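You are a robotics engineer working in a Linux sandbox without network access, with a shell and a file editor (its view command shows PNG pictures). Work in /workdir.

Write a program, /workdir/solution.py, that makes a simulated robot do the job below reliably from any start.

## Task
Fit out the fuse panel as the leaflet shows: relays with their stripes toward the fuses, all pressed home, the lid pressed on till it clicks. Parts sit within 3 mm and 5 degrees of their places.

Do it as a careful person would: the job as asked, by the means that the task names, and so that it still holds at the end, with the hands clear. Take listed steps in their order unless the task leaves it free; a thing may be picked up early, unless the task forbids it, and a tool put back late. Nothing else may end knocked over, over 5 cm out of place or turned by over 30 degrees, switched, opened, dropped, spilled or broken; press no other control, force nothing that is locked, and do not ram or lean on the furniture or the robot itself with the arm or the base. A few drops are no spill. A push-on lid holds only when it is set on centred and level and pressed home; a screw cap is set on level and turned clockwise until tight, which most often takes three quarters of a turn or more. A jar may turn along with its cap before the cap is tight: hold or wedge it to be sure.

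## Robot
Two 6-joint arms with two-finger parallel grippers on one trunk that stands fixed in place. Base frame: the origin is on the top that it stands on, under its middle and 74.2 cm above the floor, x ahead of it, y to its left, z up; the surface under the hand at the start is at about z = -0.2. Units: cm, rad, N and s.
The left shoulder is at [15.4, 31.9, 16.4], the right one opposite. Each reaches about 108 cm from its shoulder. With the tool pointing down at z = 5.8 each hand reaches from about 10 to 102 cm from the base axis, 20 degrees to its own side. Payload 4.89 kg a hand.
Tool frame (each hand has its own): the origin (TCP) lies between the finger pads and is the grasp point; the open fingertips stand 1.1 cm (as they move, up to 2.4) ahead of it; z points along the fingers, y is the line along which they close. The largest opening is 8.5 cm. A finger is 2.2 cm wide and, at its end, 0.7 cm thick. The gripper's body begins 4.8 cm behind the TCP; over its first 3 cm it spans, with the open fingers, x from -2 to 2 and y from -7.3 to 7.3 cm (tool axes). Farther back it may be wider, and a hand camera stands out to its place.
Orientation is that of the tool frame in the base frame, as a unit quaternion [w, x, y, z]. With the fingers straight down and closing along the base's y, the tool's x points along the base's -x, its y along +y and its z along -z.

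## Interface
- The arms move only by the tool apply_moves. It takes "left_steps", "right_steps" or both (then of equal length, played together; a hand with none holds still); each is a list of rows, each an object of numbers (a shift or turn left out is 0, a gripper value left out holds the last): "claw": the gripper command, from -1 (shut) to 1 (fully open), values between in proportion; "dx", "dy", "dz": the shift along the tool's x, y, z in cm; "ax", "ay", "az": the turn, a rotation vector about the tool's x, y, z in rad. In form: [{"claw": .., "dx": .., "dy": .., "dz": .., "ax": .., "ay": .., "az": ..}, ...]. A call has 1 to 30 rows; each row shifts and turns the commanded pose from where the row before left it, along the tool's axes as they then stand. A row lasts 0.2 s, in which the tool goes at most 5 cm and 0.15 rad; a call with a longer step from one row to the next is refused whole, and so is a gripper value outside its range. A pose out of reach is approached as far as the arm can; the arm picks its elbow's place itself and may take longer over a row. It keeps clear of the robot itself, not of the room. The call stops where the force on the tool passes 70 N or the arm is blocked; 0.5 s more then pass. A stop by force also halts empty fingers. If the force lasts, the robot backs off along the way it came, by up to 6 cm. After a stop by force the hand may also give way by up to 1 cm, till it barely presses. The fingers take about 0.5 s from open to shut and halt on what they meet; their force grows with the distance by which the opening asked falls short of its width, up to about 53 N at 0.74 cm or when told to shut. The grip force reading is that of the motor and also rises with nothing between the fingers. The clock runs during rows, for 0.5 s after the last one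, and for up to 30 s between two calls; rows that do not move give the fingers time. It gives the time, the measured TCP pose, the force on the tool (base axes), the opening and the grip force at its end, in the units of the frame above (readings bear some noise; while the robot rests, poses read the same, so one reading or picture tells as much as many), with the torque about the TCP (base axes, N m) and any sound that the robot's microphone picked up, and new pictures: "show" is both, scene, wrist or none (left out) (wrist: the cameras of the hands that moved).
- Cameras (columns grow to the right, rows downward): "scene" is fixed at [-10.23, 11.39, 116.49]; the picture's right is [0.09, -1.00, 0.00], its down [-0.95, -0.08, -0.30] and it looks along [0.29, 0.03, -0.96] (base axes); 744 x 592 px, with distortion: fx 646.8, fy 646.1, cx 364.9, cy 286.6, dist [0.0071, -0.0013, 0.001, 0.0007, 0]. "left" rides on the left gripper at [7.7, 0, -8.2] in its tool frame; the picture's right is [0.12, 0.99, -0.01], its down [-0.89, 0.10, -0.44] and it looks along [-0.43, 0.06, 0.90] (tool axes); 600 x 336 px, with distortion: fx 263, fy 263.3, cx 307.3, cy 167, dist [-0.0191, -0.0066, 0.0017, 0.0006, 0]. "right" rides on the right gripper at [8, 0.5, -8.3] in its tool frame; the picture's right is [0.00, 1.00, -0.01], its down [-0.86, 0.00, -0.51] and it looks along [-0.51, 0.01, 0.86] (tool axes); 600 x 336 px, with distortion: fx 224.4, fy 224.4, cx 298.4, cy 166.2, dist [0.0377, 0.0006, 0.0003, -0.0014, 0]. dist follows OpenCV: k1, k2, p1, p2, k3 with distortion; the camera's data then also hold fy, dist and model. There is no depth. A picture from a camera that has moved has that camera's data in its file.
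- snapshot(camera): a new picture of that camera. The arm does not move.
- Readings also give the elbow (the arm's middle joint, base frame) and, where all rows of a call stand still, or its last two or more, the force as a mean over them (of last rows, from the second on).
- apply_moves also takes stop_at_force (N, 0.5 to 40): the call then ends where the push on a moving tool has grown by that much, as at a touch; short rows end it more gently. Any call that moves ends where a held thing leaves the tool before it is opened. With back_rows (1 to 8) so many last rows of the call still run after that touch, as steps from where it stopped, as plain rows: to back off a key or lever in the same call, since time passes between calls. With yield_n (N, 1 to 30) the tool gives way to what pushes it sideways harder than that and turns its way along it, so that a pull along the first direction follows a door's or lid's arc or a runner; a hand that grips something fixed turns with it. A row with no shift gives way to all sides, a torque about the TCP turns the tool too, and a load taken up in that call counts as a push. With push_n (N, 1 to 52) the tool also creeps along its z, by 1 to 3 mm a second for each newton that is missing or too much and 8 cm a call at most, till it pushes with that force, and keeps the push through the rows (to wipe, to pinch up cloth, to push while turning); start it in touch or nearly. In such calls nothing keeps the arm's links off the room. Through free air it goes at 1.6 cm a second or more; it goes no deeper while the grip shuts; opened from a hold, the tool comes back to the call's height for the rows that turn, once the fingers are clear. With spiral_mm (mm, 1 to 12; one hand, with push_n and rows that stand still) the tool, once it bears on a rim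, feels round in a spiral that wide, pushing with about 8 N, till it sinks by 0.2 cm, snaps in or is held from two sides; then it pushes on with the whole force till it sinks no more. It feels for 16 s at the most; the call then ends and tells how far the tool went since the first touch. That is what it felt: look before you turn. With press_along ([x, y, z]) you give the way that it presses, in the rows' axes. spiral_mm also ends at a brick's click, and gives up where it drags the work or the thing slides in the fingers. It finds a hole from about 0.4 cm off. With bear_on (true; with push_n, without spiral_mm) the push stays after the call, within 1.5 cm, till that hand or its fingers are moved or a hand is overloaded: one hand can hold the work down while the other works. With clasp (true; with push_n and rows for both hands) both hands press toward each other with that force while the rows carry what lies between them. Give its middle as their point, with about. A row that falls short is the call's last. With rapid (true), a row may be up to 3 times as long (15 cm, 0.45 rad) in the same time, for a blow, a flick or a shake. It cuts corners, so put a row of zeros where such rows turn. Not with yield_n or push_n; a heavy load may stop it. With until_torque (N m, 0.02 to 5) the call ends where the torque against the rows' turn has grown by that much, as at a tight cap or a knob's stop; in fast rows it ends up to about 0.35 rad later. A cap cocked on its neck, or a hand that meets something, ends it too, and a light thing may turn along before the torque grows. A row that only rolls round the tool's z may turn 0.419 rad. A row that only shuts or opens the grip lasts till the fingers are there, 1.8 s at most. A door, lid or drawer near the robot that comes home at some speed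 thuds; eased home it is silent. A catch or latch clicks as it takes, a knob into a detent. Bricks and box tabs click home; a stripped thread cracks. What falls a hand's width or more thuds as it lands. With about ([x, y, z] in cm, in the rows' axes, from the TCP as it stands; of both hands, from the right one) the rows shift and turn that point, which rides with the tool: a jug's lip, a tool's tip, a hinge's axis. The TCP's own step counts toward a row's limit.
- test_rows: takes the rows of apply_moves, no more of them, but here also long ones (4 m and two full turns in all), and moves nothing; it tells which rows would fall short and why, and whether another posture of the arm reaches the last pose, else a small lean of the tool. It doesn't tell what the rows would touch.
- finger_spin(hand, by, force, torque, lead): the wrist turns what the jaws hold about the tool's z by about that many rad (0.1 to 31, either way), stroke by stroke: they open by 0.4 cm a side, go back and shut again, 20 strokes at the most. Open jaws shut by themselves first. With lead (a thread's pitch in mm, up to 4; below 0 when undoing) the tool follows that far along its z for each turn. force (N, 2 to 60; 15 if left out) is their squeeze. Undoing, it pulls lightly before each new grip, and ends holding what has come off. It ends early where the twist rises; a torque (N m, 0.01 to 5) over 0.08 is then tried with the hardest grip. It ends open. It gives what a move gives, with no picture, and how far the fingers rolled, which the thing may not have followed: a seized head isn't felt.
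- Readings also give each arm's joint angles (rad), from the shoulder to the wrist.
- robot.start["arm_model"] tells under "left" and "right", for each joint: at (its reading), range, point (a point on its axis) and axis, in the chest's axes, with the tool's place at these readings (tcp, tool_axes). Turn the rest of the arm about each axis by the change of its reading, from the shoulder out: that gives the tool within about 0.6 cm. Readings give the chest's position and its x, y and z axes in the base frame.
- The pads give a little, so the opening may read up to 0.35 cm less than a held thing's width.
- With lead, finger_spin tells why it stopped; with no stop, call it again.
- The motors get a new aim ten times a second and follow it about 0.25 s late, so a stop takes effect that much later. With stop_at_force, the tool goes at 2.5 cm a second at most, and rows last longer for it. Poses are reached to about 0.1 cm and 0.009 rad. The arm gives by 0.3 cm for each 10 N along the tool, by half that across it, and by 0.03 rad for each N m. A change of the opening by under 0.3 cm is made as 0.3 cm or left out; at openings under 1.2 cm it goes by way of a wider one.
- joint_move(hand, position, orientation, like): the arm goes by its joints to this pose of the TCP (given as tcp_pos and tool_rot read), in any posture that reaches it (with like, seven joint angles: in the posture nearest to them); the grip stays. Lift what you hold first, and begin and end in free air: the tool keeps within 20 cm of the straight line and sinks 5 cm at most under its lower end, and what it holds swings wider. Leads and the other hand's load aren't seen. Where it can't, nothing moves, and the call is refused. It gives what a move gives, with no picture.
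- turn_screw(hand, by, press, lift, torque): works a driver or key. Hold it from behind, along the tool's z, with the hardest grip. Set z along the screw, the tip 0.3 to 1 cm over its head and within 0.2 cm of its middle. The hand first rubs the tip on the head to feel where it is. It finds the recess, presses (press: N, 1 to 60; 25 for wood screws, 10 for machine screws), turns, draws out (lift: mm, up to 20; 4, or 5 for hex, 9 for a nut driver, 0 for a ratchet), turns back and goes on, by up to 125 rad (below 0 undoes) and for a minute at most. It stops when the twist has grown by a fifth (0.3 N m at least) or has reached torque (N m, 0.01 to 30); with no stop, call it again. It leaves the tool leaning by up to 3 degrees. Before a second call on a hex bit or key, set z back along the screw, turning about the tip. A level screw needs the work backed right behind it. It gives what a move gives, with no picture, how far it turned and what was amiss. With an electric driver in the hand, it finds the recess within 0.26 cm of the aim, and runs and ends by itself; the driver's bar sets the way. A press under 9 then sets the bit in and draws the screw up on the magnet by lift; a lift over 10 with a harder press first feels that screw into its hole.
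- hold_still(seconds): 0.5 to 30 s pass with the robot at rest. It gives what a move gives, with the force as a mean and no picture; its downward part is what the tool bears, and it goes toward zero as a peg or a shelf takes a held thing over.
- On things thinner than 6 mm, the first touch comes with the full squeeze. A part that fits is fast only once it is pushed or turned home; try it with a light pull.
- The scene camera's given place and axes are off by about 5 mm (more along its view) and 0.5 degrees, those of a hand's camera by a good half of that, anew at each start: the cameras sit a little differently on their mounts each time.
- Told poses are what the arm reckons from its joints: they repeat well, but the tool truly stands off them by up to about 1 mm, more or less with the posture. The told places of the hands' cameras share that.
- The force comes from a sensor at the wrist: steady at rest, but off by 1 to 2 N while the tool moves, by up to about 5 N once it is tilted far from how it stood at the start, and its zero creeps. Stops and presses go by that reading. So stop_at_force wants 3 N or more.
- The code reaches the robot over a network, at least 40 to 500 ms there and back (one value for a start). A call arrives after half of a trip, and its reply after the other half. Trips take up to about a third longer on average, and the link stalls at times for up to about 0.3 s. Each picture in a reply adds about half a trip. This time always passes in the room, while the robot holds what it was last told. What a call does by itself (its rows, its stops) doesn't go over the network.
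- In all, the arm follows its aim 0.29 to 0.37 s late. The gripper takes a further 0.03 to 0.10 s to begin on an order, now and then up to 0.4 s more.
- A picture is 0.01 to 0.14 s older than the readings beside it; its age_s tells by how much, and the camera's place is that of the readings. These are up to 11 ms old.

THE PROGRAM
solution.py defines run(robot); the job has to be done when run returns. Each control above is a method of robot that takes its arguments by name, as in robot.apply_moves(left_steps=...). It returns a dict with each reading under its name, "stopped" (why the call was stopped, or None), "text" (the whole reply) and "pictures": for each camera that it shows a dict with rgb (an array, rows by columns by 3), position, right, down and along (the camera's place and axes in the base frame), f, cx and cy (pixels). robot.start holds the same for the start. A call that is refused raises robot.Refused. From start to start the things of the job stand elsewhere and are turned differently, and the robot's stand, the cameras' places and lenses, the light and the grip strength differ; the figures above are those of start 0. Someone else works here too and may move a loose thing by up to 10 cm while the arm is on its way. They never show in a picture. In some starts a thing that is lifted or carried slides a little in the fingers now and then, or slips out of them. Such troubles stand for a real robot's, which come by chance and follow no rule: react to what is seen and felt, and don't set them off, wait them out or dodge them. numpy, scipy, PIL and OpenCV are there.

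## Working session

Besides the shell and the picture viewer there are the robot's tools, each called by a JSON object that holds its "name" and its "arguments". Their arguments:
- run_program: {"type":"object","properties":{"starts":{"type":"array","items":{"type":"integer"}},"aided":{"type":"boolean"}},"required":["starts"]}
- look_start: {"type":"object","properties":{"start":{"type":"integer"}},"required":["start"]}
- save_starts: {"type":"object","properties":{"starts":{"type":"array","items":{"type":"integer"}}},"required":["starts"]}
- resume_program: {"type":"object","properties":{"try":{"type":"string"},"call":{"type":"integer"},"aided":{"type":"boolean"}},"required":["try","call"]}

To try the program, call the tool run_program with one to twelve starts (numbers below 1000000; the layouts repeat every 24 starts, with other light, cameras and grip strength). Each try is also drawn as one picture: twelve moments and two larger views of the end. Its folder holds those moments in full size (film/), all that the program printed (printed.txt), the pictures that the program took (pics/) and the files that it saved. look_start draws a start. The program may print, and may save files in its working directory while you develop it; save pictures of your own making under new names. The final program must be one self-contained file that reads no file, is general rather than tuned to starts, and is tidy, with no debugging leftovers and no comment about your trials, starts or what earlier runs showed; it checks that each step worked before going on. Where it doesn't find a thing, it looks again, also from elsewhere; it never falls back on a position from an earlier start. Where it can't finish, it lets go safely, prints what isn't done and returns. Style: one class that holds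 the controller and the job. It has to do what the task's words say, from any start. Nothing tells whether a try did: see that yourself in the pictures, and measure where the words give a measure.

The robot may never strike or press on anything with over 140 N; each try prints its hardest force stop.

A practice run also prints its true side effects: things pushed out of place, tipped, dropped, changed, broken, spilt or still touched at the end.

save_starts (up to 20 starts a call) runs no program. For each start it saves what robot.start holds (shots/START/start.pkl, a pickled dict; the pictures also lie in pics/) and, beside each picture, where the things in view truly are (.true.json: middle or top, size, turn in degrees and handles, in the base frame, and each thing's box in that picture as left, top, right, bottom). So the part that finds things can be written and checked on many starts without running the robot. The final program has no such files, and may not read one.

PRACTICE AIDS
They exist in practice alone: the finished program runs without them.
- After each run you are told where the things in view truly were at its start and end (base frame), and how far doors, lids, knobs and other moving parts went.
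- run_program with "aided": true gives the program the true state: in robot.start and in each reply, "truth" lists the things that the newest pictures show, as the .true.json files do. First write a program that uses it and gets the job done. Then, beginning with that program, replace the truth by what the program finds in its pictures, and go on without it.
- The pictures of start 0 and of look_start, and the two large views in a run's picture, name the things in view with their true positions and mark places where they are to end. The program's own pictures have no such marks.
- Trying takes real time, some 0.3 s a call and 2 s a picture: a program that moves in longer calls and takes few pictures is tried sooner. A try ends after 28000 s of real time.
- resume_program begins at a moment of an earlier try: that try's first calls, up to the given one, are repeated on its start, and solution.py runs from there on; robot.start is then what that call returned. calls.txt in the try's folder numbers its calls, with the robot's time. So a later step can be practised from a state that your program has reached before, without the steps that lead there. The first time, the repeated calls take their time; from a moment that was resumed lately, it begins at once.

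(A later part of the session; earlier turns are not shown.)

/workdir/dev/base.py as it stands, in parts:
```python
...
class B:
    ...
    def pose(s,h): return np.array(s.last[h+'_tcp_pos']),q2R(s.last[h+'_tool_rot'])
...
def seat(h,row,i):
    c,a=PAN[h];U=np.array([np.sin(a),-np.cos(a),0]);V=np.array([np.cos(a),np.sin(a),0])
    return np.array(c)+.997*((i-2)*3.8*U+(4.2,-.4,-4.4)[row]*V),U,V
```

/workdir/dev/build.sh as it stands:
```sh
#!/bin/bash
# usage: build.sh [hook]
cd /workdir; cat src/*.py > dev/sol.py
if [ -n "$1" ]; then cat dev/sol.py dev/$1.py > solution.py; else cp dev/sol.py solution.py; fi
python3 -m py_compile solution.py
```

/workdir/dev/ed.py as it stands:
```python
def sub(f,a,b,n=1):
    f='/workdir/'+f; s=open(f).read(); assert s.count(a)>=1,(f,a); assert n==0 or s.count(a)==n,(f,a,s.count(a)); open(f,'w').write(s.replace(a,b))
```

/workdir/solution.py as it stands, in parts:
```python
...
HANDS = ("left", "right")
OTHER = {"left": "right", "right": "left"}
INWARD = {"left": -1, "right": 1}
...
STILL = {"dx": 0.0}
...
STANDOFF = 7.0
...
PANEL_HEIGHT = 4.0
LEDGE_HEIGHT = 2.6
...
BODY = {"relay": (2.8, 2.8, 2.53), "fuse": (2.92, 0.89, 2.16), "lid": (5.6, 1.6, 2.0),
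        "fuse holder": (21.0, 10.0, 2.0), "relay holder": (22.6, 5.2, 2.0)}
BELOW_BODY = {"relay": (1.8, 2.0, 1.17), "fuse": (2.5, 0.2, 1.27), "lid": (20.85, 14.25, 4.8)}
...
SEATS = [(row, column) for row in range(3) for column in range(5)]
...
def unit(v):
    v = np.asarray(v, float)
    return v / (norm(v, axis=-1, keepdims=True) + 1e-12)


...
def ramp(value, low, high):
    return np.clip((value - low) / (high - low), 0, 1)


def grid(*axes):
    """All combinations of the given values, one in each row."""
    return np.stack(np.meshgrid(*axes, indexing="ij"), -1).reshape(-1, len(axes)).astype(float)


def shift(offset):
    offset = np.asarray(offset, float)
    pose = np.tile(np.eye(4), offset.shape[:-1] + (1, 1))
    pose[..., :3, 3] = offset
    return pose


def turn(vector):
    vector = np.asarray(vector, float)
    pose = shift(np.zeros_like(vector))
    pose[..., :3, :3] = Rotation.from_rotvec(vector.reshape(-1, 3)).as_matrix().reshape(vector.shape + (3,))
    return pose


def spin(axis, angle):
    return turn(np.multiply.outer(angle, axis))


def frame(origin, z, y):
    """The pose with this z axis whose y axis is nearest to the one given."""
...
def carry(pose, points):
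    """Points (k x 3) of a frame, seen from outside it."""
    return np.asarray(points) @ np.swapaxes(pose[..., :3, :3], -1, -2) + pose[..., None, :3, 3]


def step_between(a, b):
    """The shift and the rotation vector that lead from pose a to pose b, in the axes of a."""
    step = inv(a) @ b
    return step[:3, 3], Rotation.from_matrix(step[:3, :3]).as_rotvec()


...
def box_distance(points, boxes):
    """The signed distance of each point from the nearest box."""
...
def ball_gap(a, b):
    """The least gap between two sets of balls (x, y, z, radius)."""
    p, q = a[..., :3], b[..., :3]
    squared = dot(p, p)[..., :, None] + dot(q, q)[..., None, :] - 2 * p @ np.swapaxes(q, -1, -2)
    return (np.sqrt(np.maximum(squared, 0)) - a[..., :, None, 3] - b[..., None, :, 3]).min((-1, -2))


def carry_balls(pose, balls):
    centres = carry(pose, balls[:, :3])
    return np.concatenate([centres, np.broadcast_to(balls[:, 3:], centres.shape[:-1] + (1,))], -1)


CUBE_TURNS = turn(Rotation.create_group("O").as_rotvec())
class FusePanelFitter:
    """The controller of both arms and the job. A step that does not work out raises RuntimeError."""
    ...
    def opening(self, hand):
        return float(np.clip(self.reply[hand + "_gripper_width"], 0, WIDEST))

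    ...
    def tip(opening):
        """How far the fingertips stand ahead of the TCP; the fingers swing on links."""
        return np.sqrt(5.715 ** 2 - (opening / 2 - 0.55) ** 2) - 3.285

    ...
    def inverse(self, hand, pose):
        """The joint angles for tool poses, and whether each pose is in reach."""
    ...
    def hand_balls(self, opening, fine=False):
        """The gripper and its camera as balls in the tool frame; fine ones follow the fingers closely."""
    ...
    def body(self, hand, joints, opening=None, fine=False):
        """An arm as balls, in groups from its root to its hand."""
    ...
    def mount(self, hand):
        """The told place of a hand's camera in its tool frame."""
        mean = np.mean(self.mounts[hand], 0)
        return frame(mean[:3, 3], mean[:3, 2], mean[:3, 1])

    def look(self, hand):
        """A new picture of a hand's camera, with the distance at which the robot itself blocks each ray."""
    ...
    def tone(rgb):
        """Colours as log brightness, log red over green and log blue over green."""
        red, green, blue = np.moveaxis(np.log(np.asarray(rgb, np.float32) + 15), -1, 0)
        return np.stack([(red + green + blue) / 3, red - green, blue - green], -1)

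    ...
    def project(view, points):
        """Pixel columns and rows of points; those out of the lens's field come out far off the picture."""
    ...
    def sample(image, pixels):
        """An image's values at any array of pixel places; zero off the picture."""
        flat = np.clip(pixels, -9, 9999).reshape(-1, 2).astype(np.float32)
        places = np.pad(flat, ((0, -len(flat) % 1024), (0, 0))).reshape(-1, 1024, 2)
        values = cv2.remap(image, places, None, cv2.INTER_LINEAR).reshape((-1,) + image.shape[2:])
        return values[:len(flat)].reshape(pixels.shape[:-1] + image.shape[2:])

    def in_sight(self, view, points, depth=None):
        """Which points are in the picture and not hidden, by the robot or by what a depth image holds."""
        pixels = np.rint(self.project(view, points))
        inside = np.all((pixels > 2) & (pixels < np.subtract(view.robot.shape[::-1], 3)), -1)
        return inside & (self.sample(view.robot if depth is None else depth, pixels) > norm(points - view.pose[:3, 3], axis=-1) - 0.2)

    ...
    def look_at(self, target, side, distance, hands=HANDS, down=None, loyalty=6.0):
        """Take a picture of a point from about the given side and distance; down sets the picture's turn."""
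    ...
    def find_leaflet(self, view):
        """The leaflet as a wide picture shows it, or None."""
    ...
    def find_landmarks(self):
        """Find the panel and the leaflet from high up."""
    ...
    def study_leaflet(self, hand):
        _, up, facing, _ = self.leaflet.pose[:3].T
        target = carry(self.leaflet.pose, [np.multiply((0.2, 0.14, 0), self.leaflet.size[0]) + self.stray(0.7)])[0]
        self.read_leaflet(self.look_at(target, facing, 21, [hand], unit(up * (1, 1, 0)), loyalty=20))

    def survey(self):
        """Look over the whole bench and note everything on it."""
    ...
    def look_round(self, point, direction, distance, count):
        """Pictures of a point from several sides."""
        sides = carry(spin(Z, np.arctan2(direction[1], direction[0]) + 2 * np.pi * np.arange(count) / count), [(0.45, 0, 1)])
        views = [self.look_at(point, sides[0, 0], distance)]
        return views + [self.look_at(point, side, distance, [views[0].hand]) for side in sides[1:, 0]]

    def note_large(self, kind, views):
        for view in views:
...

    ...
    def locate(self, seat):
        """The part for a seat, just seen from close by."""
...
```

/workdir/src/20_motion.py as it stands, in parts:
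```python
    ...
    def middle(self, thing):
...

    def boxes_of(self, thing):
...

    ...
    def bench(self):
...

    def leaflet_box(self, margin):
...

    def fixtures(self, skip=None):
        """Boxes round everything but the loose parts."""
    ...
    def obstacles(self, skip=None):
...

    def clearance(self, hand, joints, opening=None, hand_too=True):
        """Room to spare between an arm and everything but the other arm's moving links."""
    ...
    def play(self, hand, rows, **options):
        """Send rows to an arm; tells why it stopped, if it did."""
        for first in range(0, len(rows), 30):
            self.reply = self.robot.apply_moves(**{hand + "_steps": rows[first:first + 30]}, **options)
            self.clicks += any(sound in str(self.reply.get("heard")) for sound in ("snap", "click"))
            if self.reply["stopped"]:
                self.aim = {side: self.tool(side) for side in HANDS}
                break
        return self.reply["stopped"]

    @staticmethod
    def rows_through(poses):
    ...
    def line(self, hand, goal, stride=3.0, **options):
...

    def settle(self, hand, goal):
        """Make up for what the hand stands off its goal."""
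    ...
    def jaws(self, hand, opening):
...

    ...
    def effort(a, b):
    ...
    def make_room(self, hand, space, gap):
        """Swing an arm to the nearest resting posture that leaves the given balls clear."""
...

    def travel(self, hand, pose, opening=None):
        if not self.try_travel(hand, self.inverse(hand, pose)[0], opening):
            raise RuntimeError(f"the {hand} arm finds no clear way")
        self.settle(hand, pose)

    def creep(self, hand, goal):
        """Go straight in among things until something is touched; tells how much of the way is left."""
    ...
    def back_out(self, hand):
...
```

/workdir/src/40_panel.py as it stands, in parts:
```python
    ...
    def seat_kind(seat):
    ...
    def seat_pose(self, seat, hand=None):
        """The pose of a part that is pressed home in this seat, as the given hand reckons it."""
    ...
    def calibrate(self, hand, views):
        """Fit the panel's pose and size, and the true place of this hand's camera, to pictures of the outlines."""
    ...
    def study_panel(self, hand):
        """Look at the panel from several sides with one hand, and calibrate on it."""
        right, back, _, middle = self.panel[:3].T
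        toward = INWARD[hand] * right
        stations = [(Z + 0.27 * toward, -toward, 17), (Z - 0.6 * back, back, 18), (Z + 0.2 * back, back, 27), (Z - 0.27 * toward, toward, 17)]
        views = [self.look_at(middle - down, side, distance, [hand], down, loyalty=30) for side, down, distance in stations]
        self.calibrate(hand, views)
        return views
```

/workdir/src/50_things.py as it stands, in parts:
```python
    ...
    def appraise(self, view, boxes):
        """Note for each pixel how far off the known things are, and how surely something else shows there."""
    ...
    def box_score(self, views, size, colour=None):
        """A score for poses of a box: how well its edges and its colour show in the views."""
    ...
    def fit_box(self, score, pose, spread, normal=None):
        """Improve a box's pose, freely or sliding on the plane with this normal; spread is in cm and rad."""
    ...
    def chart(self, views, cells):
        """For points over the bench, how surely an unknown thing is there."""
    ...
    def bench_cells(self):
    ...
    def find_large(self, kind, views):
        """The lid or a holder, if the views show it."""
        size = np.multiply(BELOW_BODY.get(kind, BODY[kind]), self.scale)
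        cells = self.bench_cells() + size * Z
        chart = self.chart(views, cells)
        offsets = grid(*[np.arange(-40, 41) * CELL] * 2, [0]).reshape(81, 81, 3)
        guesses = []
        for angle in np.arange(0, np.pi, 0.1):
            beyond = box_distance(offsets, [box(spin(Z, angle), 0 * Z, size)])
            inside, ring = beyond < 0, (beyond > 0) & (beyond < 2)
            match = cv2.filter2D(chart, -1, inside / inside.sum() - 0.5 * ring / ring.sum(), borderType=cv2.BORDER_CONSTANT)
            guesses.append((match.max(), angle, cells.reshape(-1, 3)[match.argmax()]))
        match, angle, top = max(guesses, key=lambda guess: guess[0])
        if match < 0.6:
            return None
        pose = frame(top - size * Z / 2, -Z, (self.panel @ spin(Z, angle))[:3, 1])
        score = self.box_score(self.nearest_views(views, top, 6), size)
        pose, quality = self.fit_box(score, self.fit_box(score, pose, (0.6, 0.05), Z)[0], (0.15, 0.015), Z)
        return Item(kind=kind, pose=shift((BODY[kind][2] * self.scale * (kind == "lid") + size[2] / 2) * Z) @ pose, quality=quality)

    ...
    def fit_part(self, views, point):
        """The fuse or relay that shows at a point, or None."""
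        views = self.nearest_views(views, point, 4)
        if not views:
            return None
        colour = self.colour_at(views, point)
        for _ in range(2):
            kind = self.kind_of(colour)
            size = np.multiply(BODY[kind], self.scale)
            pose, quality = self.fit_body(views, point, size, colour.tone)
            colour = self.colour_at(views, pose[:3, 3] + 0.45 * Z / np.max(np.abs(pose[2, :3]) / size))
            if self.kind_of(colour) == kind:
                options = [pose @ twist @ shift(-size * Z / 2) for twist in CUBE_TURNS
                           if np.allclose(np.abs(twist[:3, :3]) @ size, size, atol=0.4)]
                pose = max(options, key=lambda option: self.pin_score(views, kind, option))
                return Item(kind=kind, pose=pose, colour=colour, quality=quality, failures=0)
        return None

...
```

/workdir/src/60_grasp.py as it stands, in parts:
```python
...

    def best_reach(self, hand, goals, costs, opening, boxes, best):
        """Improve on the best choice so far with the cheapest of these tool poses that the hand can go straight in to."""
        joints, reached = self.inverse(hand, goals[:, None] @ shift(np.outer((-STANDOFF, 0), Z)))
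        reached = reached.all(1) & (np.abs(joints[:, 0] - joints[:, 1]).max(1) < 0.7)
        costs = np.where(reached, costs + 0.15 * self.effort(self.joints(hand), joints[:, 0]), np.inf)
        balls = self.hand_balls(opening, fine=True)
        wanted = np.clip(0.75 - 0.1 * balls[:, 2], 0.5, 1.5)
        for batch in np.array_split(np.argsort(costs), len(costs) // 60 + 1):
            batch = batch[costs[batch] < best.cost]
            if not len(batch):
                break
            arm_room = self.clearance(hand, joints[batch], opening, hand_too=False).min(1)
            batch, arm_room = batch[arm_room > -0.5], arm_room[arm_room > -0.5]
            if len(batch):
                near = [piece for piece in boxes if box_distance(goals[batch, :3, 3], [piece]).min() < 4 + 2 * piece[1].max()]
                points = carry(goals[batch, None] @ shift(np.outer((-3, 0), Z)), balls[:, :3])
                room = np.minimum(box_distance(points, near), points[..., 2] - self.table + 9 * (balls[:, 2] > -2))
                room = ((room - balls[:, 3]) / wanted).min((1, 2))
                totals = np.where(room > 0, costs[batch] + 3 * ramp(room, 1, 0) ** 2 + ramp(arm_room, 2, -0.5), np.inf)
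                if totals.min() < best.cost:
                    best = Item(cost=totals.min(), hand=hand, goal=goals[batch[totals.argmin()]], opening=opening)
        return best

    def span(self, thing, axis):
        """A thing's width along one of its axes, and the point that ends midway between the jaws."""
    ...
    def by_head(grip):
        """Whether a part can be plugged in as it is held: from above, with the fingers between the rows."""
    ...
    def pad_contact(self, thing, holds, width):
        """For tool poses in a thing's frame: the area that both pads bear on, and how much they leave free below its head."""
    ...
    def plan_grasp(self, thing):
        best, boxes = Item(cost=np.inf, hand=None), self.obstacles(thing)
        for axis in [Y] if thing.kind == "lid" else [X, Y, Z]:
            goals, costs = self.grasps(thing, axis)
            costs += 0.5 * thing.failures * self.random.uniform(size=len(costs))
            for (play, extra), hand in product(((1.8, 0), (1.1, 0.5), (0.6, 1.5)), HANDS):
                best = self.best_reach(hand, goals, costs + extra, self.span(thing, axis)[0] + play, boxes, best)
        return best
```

View /workdir/tmp/a.png

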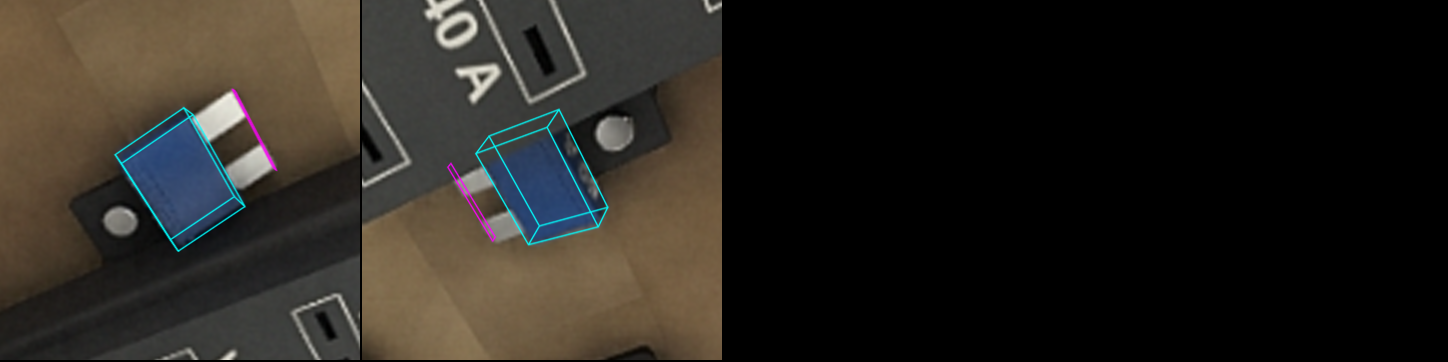

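```bash
cd /workdir; cat >> src/60_grasp.py <<'E'

    def squared(self, thing, grip):
        """A thing's pose in the tool frame once the jaws have centred it and turned it parallel to the pads."""
        index = np.abs(grip[1, :3]).argmax()
        thing.width, centre = self.span(thing, np.eye(3)[index])
        lean = np.cross(grip[:3, index] * np.sign(grip[1, index]), Y)
        pivot = carry(grip, [centre])[0]
        return shift(pivot * (1, 0, 1)) @ turn(unit(lean) * np.arcsin(norm(lean))) @ shift(-pivot) @ grip

    def close_on(self, hand, thing, pose):
        """Shut the jaws on a thing that stands at this pose; it has to be as wide as expected."""
        held, before = Item(**vars(thing)), self.opening(hand)
        held.grip = self.squared(held, inv(self.tool(hand)) @ pose)
        if not -0.45 < self.jaws(hand, 0) - held.width < 0.3:
            self.jaws(hand, before)
            raise RuntimeError(f"the jaws did not close on the {thing.kind}")
        self.held[hand] = held

    def release(self, hand, play):
        thing, self.held[hand] = self.held[hand], None
        thing.pose = self.tool(hand) @ thing.grip
        self.jaws(hand, thing.width + play)
        return thing

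    def pick_up(self, thing, choice):
        hand = choice.hand
        self.travel(hand, choice.goal @ shift(-STANDOFF * Z), choice.opening)
        view = self.look(hand)
        self.appraise(view, self.fixtures(thing))
        spots = carry(thing.pose, grid((-0.25, 0.25), (-0.25, 0.25), (0.25, 0.75)) * self.size(thing))
        if np.sum(self.in_sight(view, spots, view.depth) & (self.chart([view], spots) < 0.3)) > 3:
            raise RuntimeError(f"the {thing.kind} is no longer where it was")
        short = self.creep(hand, choice.goal)
        if short > 0.5:
            raise RuntimeError("the fingers met something on the way down")
        if short:
            self.line(hand, self.aim[hand] @ shift(-0.2 * Z))
        self.close_on(hand, thing, thing.pose)
        self.parts = [part for part in self.parts if part is not thing]
        self.large.pop(thing.kind, None)
        self.back_out(hand)

    def free_places(self, room):
        """Level poses on the bench, and a cost that is low where it is clear and easy to reach."""
        cells = self.bench_cells()[::5, ::5].reshape(-1, 3)
        costs = np.maximum(room - box_distance(cells, self.obstacles()), 0) + norm((cells - 36 * X) * (0.16, 0.06, 0), axis=1)
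        best, angles = np.argsort(costs)[:25], np.arange(12) * np.pi / 6
        return (shift(cells[best, None]) @ spin(Z, angles)).reshape(-1, 4, 4), np.repeat(costs[best], len(angles))

    def set_down(self, hand):
        """Put what a hand holds on a clear part of the bench."""
        thing = self.held[hand]
        thing.pose = min(CUBE_TURNS, key=lambda rest: (rest @ inv(thing.grip))[2, 2])
        lowest = min(pose[2, 3] - np.abs(pose[2, :3]) @ half for pose, half in self.boxes_of(thing))
        fingers = carry_balls(thing.pose @ inv(thing.grip), self.hand_balls(thing.width, fine=True))
        lowest = min(lowest, np.min(fingers[:, 2] - fingers[:, 3]))
        places, costs = self.free_places(14 if thing.kind == "lid" else 7)
        goals = places @ shift((0.05 - lowest) * Z - self.middle(thing) * (1, 1, 0)) @ thing.pose @ inv(thing.grip)
        choice = self.best_reach(hand, goals, costs, thing.width + 1.5, self.obstacles())
        if choice.hand is None:
            raise RuntimeError(f"there is no place to set the {thing.kind} down")
        self.travel(hand, choice.goal @ shift(-STANDOFF * Z))
        self.creep(hand, choice.goal)
        self.release(hand, 1.5)
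        if thing.kind == "lid":
            self.large["lid"] = thing
        else:
            self.parts.append(thing)
        self.back_out(hand)

    def drag_clear(self, part):
        """Draw a part that the jaws cannot get round toward open bench, with the shut fingertips on top of it."""
        top = self.middle(part) + 0.5 * Z / np.max(np.abs(part.pose[2, :3]) / self.size(part))
        turns = spin(Z, np.arange(16) * np.pi / 8)
        tilts = np.repeat((0, 0.3, -0.3), len(turns))
        goals = shift(top) @ np.tile(turns, (3, 1, 1)) @ spin(Y, np.pi + tilts) @ shift(-(self.tip(0) + 0.2) * Z)
        choice = None
        for hand in HANDS:
            choice = self.best_reach(hand, goals, 5 * np.abs(tilts), 0, self.obstacles(part), choice)
        if choice.hand is None:
            raise RuntimeError(f"the {part.kind} is out of the fingers' reach")
        ways = carry(shift(top) @ turns, np.outer((1, 2, 3, 4), X))
        way = ways[np.sqrt(np.maximum(box_distance(ways, self.obstacles(part)), 0)).sum(1).argmax()]
        hand = choice.hand
        self.travel(hand, choice.goal @ shift(-STANDOFF * Z), 0)
        self.creep(hand, choice.goal @ shift(0.8 * Z))
        self.line(hand, shift(way[-1] - top) @ self.aim[hand], 0.3, pressing=True, push_n=6)
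        self.aim[hand] = self.tool(hand)
        self.line(hand, shift(2 * Z) @ self.aim[hand], 1)
        self.back_out(hand)
E
cat > src/70_pass.py <<'E'

    # ------------------------------------------------------------------ from hand to hand

    def head_hold(self, part):
        """The pose of the taking tool in a held part's frame. Its fingers pass between the giver's only on a fuse."""
        size = self.size(part)
        free = self.pad_contact(part, inv(part.grip), part.width)[1]
        depth = min(1.5 * self.scale, np.inf if part.kind == "fuse" and part.width > size[1] else free - 0.15)
        return shift((depth - self.tip(size[1])) * Z)

    def passable(self, part):
        hold = inv(part.grip)
        return abs(hold[2, 1]) < 0.5 and hold[2, 2] < 0.35 and self.pad_contact(part, hold, part.width)[1] > (0.9 if part.kind == "relay" else 0.6)

    def plan_meeting(self, giver, seat):
        """Where a held part is to change hands, and the taking tool's pose in its frame."""
        part, taker = self.held[giver], OTHER[giver]
        openings = {giver: part.width + 1.6, taker: self.size(part)[1] + 1.4}
        count = 5000
        places = self.random.uniform((20, -32, self.table + 11), (48, 32, self.table + 24), (count, 3))
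        toward = INWARD[giver] * Y + self.random.normal(size=(count, 3)) * (0.7, 0, 0.25)
        poses = frame(places, toward, self.random.normal(size=(count, 3))) @ inv(frame(0 * Z, part.grip[2, :3] - Z, (0.5, 0.6, 0.1)))
        poses[0] = self.aim[giver] @ part.grip
        below = poses[:, :3, 3] * (1, 1, 0) + self.table * Z
        risk = 2 * ramp(box_distance(below, self.fixtures()), 8, 0) + 0.1 * poses[:, 2, 3]
        risk[0] = -9 if norm(poses[0, :3, 3] - self.aim[taker][:3, 3]) < 2 * STANDOFF else np.inf
        best = Item(cost=np.inf)
        for hold in self.head_hold(part) @ spin(Z, (0, np.pi)):
            holds = {giver: inv(part.grip), taker: hold}
            balls = {hand: self.hand_balls(openings[hand], fine=True) for hand in HANDS}
            if any(ball_gap(carry_balls(holds[hand], balls[hand][balls[hand][:, 2] < -1.5]),
                            carry_balls(holds[OTHER[hand]], balls[OTHER[hand]])) < 0.1 for hand in HANDS):
                continue
            joints, costs = {}, risk.copy()
            for hand in HANDS:
                joints[hand], reached = self.inverse(hand, (poses @ holds[hand])[:, None] @ shift(np.outer((0, -STANDOFF - 1), Z)))
                tilt = 1 + (poses @ holds[hand])[:, 2, 2]
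                costs += np.where(reached.all(1), 0.3 * self.effort(self.joints(hand), joints[hand][:, 0]) + 3 * tilt ** 2, np.inf)
            for batch in np.array_split(np.argsort(costs), count // 50):
                batch = batch[costs[batch] < best.cost]
                if not len(batch):
                    break
                arms = {hand: self.body(hand, joints[hand][batch], openings[hand]) for hand in HANDS}
                clear = ball_gap(arms[giver].all[:, 0], arms[taker].all[:, 1]) > 2.7
                for hand in HANDS:
                    links = arms[hand].all[:, 0, :-arms[hand].hand.shape[-2]]
                    clear &= self.clearance(hand, joints[hand][batch], openings[hand]).min(1) > np.where(batch, 0.5, -0.5)
                    clear &= ball_gap(links, arms[OTHER[hand]].all[:, 0]) > 3
                if clear.any():
                    best = Item(cost=costs[batch[clear][0]], pose=poses[batch[clear][0]], hold=hold, opening=openings[taker])
        if best.cost == np.inf:
            raise RuntimeError("the hands find no place to meet")
        return best

    def meet(self, giver, seat):
        """Bring the free hand in front of the head of the part that the other holds; tells where it is to grip."""
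        for _ in range(3):
            meeting = self.plan_meeting(giver, seat)
            offering, taking = meeting.pose @ inv(self.held[giver].grip), meeting.pose @ meeting.hold
            self.travel(giver, offering)
            self.travel(OTHER[giver], taking @ shift(-(STANDOFF + 1) * Z), meeting.opening)
            if np.allclose(self.aim[giver], offering, atol=0.3):
                return self.tool(giver) @ self.held[giver].grip @ meeting.hold
        raise RuntimeError("the arms keep getting in each other's way")

    def stripe_turn(self, views, part, pose):
        """The quarter turn about a relay's axis that brings its frame into line with its stripe, or None."""
        along = np.r_[np.linspace(-0.7, 0.7, 8), -1.18, 1.18]
        marks = grid(*[np.linspace(-0.2, 0.2, 5)] * 2, [0])[:, None] + grid(along, [-1.03], [0])
        turns = spin(Z, np.arange(4) * np.pi / 2)
        scores = []
        for view in views:
            facing = -unit(view.pose[:3, 3] - pose[:3, 3]) @ pose[:3, 2]
            if facing > 0.4:
                light = view.tone[..., 0] * (1 if part.colour.saturation > 0.25 else -1)
                plain = np.median(self.sample(light, self.project(view, carry(pose, grid(*[np.linspace(-1, 1, 12)] * 2, [0])))))
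                ink = self.sample(light, self.project(view, carry((pose @ turns)[:, None], marks * self.scale))) - plain
                scores.append(np.max(np.percentile(ink[..., :-2], 25, -1) - np.maximum(ink[..., -2:].mean(-1), 0), 1))
        total = np.sum(scores, 0) + np.zeros(4)
        second, first = np.sort(total)[-2:]
        return turns[total.argmax()] if first > max(0.05, 1.4 * second) else None

    def measure_grip(self, hand, views):
        """See how a part sits in the fingers; tells by how much that differs from what was thought."""
        part, tool = self.held[hand], self.tool(hand)
        size = self.size(part)
        for view in views:
            self.appraise(view, [])
        score = self.box_score(views, size, part.colour.tone)
        expected = tool @ part.grip @ shift(size * Z / 2)
        found, quality = self.fit_box(score, expected, (0.3, 0.15), tool[:3, 1])
        if quality < score(expected[None])[0] + 0.15:
            found = expected
        part.grip = inv(tool) @ found @ shift(-size * Z / 2)
        if part.kind == "relay":
            quarter = self.stripe_turn(views, part, tool @ part.grip)
            if quarter is not None:
                part.grip = part.grip @ quarter

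    def hand_over(self, giver, seat):
        """Let the other hand take a part by its head."""
        part, taker = self.held[giver], OTHER[giver]
        self.meet(giver, seat)
        self.measure_grip(giver, [self.look(hand) for hand in HANDS])
        if not self.passable(part):
            raise RuntimeError(f"the {part.kind} has slid too far in the fingers")
        goal = self.meet(giver, seat)
        if self.creep(taker, goal) > (0.6 if part.kind == "fuse" else 0.35):
            raise RuntimeError("the taking fingers met something")
        self.close_on(taker, part, self.tool(giver) @ part.grip)
        del self.way_out[taker]
        self.release(giver, 1.6)
        self.line(giver, self.aim[giver] @ shift(-STANDOFF * Z), 1.5)
        self.measure_grip(taker, [self.look(hand) for hand in HANDS])
        return taker
E
cat > src/80_job.py <<'E'

    # ------------------------------------------------------------------ pressing home

    def hover(self, hand, homes):
        """Bring what a hand holds over the handiest of the poses in which it may end; tells which."""
        thing = self.held[hand]
        choice = self.best_reach(hand, homes @ inv(thing.grip), np.zeros(len(homes)), thing.width, [self.leaflet_box(0.3)])
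        if choice.hand is None:
            raise RuntimeError(f"the {hand} hand cannot bring the {thing.kind} to its place")
        self.travel(hand, shift(STANDOFF * Z) @ choice.goal)
        return choice.goal @ thing.grip

    def feel_in(self, hand, home, engagement):
        """Lower what a hand holds, feel for the way in and push; tells whether it went in."""
        grip, clicks = self.held[hand].grip, self.clicks
        if self.creep(hand, shift((engagement + 0.3) * Z) @ home @ inv(grip)) > 0.5:
            return False
        self.play(hand, [STILL] * 3, push_n=32, spiral_mm=4, press_along=(-self.tool(hand)[2, :3]).tolist())
        self.aim[hand] = self.tool(hand)
        return self.clicks > clicks or (self.tool(hand) @ grip - home)[2, 3] < engagement - 0.45

    def press_on(self, hand, home):
        """Press on the head of what is not quite home with the shut fingertips; tells whether it is home then."""
        goal, clicks = home @ shift(-self.tip(0) * Z), self.clicks
        goal = max(goal @ spin(Z, (0, np.pi)), key=lambda pose: pose[:3, 0] @ self.aim[hand][:3, 0])
        self.line(hand, shift(3 * Z) @ goal, opening=0)
        self.creep(hand, shift(-0.6 * Z) @ goal)
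        self.play(hand, [STILL] * 15, push_n=52)
        self.play(hand, [STILL] * 8, push_n=5)
        self.aim[hand] = self.tool(hand)
        proud = (self.tool(hand) - goal)[2, 3]
        self.back_out(hand)
        return self.clicks > clicks or abs(proud) < 0.15

    def plug_in(self, hand, seat):
        part, clicks = self.held[hand], self.clicks
        homes = self.seat_pose(seat, hand) @ spin(Z, [0] if part.kind == "relay" else [0, np.pi])
        for attempt in range(3):
            self.hover(hand, homes)
            views = [self.look(hand)]
            if attempt:
                views.append(self.look_at((self.tool(hand) @ part.grip)[:3, 3], Z + 1.5 * INWARD[hand] * Y, 22, [OTHER[hand]]))
            self.measure_grip(hand, views)
            if not self.by_head(part.grip):
                raise RuntimeError(f"the {part.kind} does not sit right in the fingers")
            home = self.hover(hand, homes)
            if self.feel_in(hand, home, BELOW_BODY[part.kind][2] * self.scale):
                break
            self.back_out(hand)
        else:
            raise RuntimeError(f"the {part.kind} does not go into its socket")
        self.release(hand, 0.9)
        self.lost_at = home[:3, 3]
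        self.back_out(hand)
        if self.clicks == clicks and not self.press_on(hand, home):
            raise RuntimeError(f"the {part.kind} did not go home")
        part.pose, self.seated[seat] = home, part

    # ------------------------------------------------------------------ the job

    def fit_seat(self, seat):
        """Find the part for a seat, get it by its head and plug it in."""
        for _ in range(4):
            part = self.locate(seat)
            choice = self.plan_grasp(part)
            part.failures += 1
            if choice.hand is None:
                self.drag_clear(part)
                continue
            self.pick_up(part, choice)
            if self.by_head(self.held[choice.hand].grip):
                return self.plug_in(choice.hand, seat)
            if self.passable(self.held[choice.hand]):
                return self.plug_in(self.hand_over(choice.hand, seat), seat)
            self.set_down(choice.hand)
        raise RuntimeError("there is no good hold on the part")

    def locate_lid(self):
        for _ in range(4):
            if "lid" not in self.large:
                self.survey()
                continue
            known = self.large.pop("lid")
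            lid = self.note_large("lid", self.look_round(self.middle(known), known.pose[:3, 1], 30, 3))
            if lid and norm(self.middle(lid) - self.middle(known)) < 3:
                return lid
        raise RuntimeError("the lid is not to be found")

    def fit_lid(self):
        lid = self.locate_lid()
        choice = self.plan_grasp(lid)
        if choice.hand is None:
            raise RuntimeError("the lid is out of reach")
        hand, clicks = choice.hand, self.clicks
        self.pick_up(lid, choice)
        height = (LEDGE_HEIGHT - PANEL_HEIGHT + BELOW_BODY["lid"][2] + BODY["lid"][2]) * self.scale
        home = self.hover(hand, self.panel_for[hand] @ frame(height * Z, -Z, Y) @ spin(Z, (0, np.pi)))
        if not self.feel_in(hand, home, (PANEL_HEIGHT - LEDGE_HEIGHT) * self.scale):
            raise RuntimeError("the lid does not go on")
        self.large["lid"] = self.release(hand, 1.5)
        self.back_out(hand)
        if self.clicks == clicks and not self.press_on(hand, home):
            raise RuntimeError("the lid did not click")
        self.lid_on = True

    def recover(self):
        """After a setback: get the hands into free air and empty."""
        for hand in HANDS:
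            if self.held[hand] and self.opening(hand) < 0.15:
                self.held[hand], self.lost_at = None, self.tool(hand)[:3, 3]
            self.back_out(hand)
        for hand in HANDS:
            if self.held[hand]:
                self.set_down(hand)

    def insist(self, tries, step, *arguments):
        """Try a step until it works; tells whether it did."""
        for _ in range(tries):
            try:
                self.recover()
                step(*arguments)
                return True
            except (RuntimeError, self.robot.Refused) as setback:
                print(f"{step.__name__}{list(arguments)}: {setback}")
                self.aim = {hand: self.tool(hand) for hand in HANDS}
        return False

    def get_bearings(self):
        """Find the panel and the leaflet, calibrate both cameras on them, and look over the bench."""
        for hand in HANDS:
            self.line(hand, shift(max(38 - self.aim[hand][2, 3], 0) * Z * (self.panel is None)) @ self.aim[hand])
        wide = self.find_landmarks()
        for hand in (wide.hand, OTHER[wide.hand]):
            self.study_panel(hand)
            wide.pose = wide.told @ self.lens[wide.hand]
            self.leaflet = self.find_leaflet(wide) or self.leaflet
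            self.study_leaflet(hand)
        self.survey()

    def stand_clear(self):
        over_panel = np.insert(self.panel[:3, 3] + np.outer((0, 12), Z), 3, 15, 1)
        for hand in HANDS:
            self.make_room(hand, over_panel, 5)

    def work(self):
        """The leaflet's steps in their order: the relays, the middle row, the front row, the lid."""
        if self.insist(4, self.get_bearings):
            for row, _, column in product(range(3), range(2), range(5)):
                if (row, column) not in self.seated:
                    self.insist(4, self.fit_seat, (row, column))
            if len(self.seated) == len(SEATS):
                self.insist(6, self.fit_lid)
            self.insist(3, self.stand_clear)
        missing = [f"the {self.seat_kind(seat)} in row {seat[0] + 1}, place {seat[1] + 1}" for seat in SEATS if seat not in self.seated]
        missing += ["the lid"] * (not self.lid_on)
        print("Not done: " + "; ".join(missing) if missing else "The panel is fitted out and its lid is on.")


def run(robot):
    FusePanelFitter(robot).work()
E
python3 - <<'E'
import sys; sys.path.insert(0,'dev')
from ed import sub
sub('src/60_grasp.py','opening, boxes, best):','opening, boxes, best=None):')
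sub('src/60_grasp.py','''        joints, reached = self.inverse(hand, goals[:, None]''','''        best = best or Item(cost=np.inf, hand=None)
        joints, reached = self.inverse(hand, goals[:, None]''')
sub('src/60_grasp.py','best, boxes = Item(cost=np.inf, hand=None), self','best, boxes = None, self')
sub('src/50_things.py','@ pose, quality=quality)','@ pose, quality=quality, failures=0)')
sub('src/20_motion.py','''    def travel(self, hand, pose, opening=None):
        if not self.try_travel''','''    def travel(self, hand, pose, opening=None):
        offset, twist = map(norm, step_between(self.aim[hand], pose))
        if offset < 1 and twist < 0.1 and (opening is None or abs(opening - self.opening(hand)) < 0.3):
            return self.settle(hand, pose)
        if not self.try_travel''')
sub('src/20_motion.py','''                break
        return self.reply["stopped"]
''','''                break
        for side, thing in self.held.items():
            if thing and self.opening(side) < 0.15:
                self.held[side], self.lost_at = None, self.tool(side)[:3, 3]
                raise RuntimeError(f"the {thing.kind} slipped out of the fingers")
        return self.reply["stopped"]
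''')
sub('src/80_job.py','''            if self.held[hand] and self.opening(hand) < 0.15:
                self.held[hand], self.lost_at = None, self.tool(hand)[:3, 3]
''','')
sub('src/50_things.py','''                return Item(kind=kind, pose=pose, colour=colour, quality=quality, failures=0)
''','''                quarter = self.stripe_turn(views, colour, pose) if kind == "relay" else None
                return Item(kind=kind, pose=pose if quarter is None else pose @ quarter, colour=colour, quality=quality, failures=0)
''')
sub('src/70_pass.py','def stripe_turn(self, views, part, pose)','def stripe_turn(self, views, colour, pose)')
sub('src/70_pass.py','(1 if part.colour.saturation','(1 if colour.saturation')
sub('src/70_pass.py','self.stripe_turn(views, part, tool','self.stripe_turn(views, part.colour, tool')
sub('src/40_panel.py','''        self.calibrate(hand, views)
        return views
''','''        self.calibrate(hand, views)
''')
E
cat > dev/log.py <<'E'


def run(robot):
    import pickle, time, copy, traceback, builtins
    J = FusePanelFitter(robot); rec = []; t0 = time.time(); stack = []; log = open('log.txt', 'w'); out = open('rec2.pkl', 'wb')
    np.set_printoptions(precision=2, suppress=True, linewidth=200)
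    KEYS = 'panel scale table lens panel_for leaflet white wood held large parts seated plan aim headroom'.split()
    pickle.dump(dict(robot.start), out)
    def say(*a): log.write('%4d %4d ' % (J.reply['time'], time.time() - t0) + ' ' * len(stack) + ' '.join(map(str, a)) + '\n'); log.flush()
    def state(): return dict({k: vars(J)[k] for k in KEYS}, mounts={h: [J.mount(h)] for h in HANDS}, reply={k: v for k, v in J.reply.items() if k not in ('pictures', 'truth', 'text')})
    class R:
        start = robot.start; Refused = robot.Refused; n = 0; calls = 0
        @staticmethod
        def snapshot(camera):
            o = robot.snapshot(camera=camera); p = o['pictures'][camera]; R.calls += 1
            pickle.dump(dict(n=R.n, call=R.calls, tag=tuple(stack), hand=camera, picture=dict(p, rgb=cv2.imencode('.png', p['rgb'])[1]), truth=o.get('truth'), state=state()), out); out.flush()
            p['n'] = R.n; R.n += 1
            return o
        @staticmethod
        def apply_moves(**k):
            o = robot.apply_moves(**k); R.calls += 1; h = 'left' if 'left_steps' in k else 'right'
            F = max(norm(o[s + '_force']) for s in HANDS)
            if o['stopped'] or o.get('heard') or 'push_n' in k or F > 12:
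                say('*call', R.calls, h, {a: b for a, b in k.items() if 'steps' not in a and a != 'press_along'}, o['stopped'], o.get('heard'), o[h + '_tcp_pos'], 'F', o[h + '_force'], 'w', o[h + '_gripper_width'], [v for a, v in o.items() if 'went' in a])
            return o
    J.robot = R
    def short(a):
        if isinstance(a, list) and a and hasattr(a[0], 'picture'): return 'pics%s' % [v.picture['n'] for v in a]
        if isinstance(a, list): return '[%s]' % ', '.join(map(short, a[:3])) + ('+%d' % (len(a) - 3) if len(a) > 3 else '')
        if hasattr(a, 'kind'):
            c = getattr(a, 'colour', None)
            return '%s%s q%.2f %s' % (a.kind, J.middle(a).round(1), a.quality, '' if c is None else 'h%d' % np.degrees(c.hue) if c.saturation > .25 else 'L%.2f' % c.light)
        if hasattr(a, 'goal'): return '%s c%.1f o%.1f' % (a.hand, a.cost, a.opening)
        if hasattr(a, 'hold'): return 'c%.1f %s' % (a.cost, a.pose[:3, 3].round(0))
        if isinstance(a, np.ndarray): return str(a[..., :3, 3].reshape(-1, 3)[0] if a.ndim > 1 else a)
        return '.' if isinstance(a, Item) else '%.2f' % a if isinstance(a, float) else str(a)
    def wrap(name):
        f = getattr(J, name)
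        def g(*a, **k):
            head = name + ' ' + ' '.join(map(short, a)); before = {h: t.grip.copy() for h, t in J.held.items() if t}
            if name in OUTER: say(head, 'call', R.calls, 'pic', R.n)
            stack.append(name)
            try: r = f(*a, **k)
            except Exception as e:
                if not getattr(e, 'told', 0): say('!!', name, e, 'call', R.calls, 'pic', R.n); e.told = 1; pickle.dump(dict(fail=str(e), call=R.calls, tag=tuple(stack), state=state()), out)
                raise
            finally: stack.pop()
            if name == 'measure_grip': d, w = step_between(before[a[0]], J.held[a[0]].grip); say(head, d, w)
            elif name not in OUTER: say(head, '->', short(r))
            return r
        g.__name__ = name; setattr(J, name, g)
    OUTER = 'get_bearings survey fit_seat fit_lid pick_up set_down drag_clear hand_over plug_in stand_clear check_seats'.split()
    for name in OUTER + 'note_parts note_large plan_grasp plan_meeting measure_grip feel_in press_on calibrate sits'.split():
        if hasattr(J, name): wrap(name)
    try: J.work()
    except Exception: say(traceback.format_exc()); print(traceback.format_exc()[-600:])
    say('END'); print('sim %d real %d pics %d' % (J.reply['time'], time.time() - t0, R.n))
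E
dev/build.sh log; python3 -m pyflakes solution.py 2>&1 | head
```

```text
python3.13: No module named pyflakes
```

{"name": "run_program", "arguments": {"starts": [25], "aided": true}}

```text
start 25: the program ran to its end; ended at 1322 s after 627 calls; force stops 0; side effects: none; picture: runs/014_start25/film.png
truly, at the start (base frame, cm): blade fuse middle [32.4, 2.2, 0.2], turned 91.0 degrees; blade fuse middle [39.4, 1.6, 0.2], turned 110.0 degrees; blade fuse middle [7.8, -7.1, 0.2], turned 45.0 degrees; blade fuse middle [5.6, 13.8, 0.2], turned 72.0 degrees; blade fuse middle [43.5, 27.4, 0.2], turned -62.0 degrees; blade fuse middle [35.5, 19.9, 0.2], turned 88.0 degrees; blade fuse middle [6.7, 7.1, 0.2], turned -39.0 degrees; blade fuse middle [16.2, -3.2, 0.2], turned 118.0 degrees; blade fuse middle [16.7, 5.1, 0.2], turned 80.0 degrees; blade fuse middle [32.1, 30.9, 0.2], turned -144.0 degrees; cube relay middle [11.7, -15.0, 1.1], turned -53.0 degrees; cube relay middle [38.8, -21.3, 1.1], turned 31.0 degrees; cube relay middle [20.9, -30.0, 1.1], turned 96.0 degrees; cube relay middle [46.4, -2.5, 1.1], turned 92.0 degrees; cube relay middle [45.9, -9.1, 1.1], turned -112.0 degrees; panel lid middle [42.4, -39.3, 2.9], turned 101.0 degrees
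truly, at the end (base frame, cm): blade fuse middle [24.2, -11.7, 3.9], turned -79.0 degrees; blade fuse middle [28.6, -14.4, 3.9], turned 101.0 degrees; blade fuse middle [25.6, -18.6, 3.9], turned -79.0 degrees; blade fuse middle [27.2, -7.5, 3.9], turned 101.0 degrees; blade fuse middle [22.9, -4.8, 3.9], turned -79.0 degrees; blade fuse middle [29.2, -17.9, 3.9], turned 101.0 degrees; blade fuse middle [23.6, -8.3, 3.9], turned 101.0 degrees; blade fuse middle [27.9, -11.0, 3.9], turned 101.0 degrees; blade fuse middle [24.9, -15.2, 3.9], turned 101.0 degrees; blade fuse middle [26.5, -4.1, 3.9], turned -79.0 degrees; cube relay middle [32.7, -13.6, 4.2], turned -79.0 degrees; cube relay middle [30.7, -3.3, 4.2], turned -79.0 degrees; cube relay middle [31.4, -6.7, 4.2], turned -79.0 degrees; cube relay middle [32.0, -10.2, 4.2], turned -79.0 degrees; cube relay middle [33.5, -17.1, 4.2], turned -79.0 degrees; panel lid middle [28.2, -10.9, 5.3], turned 101.0 degrees
fit_seat[(2, 0)]: the jaws did not close on the fuse
The panel is fitted out and its lid is on.
sim 1322 real 845 pics 160
```

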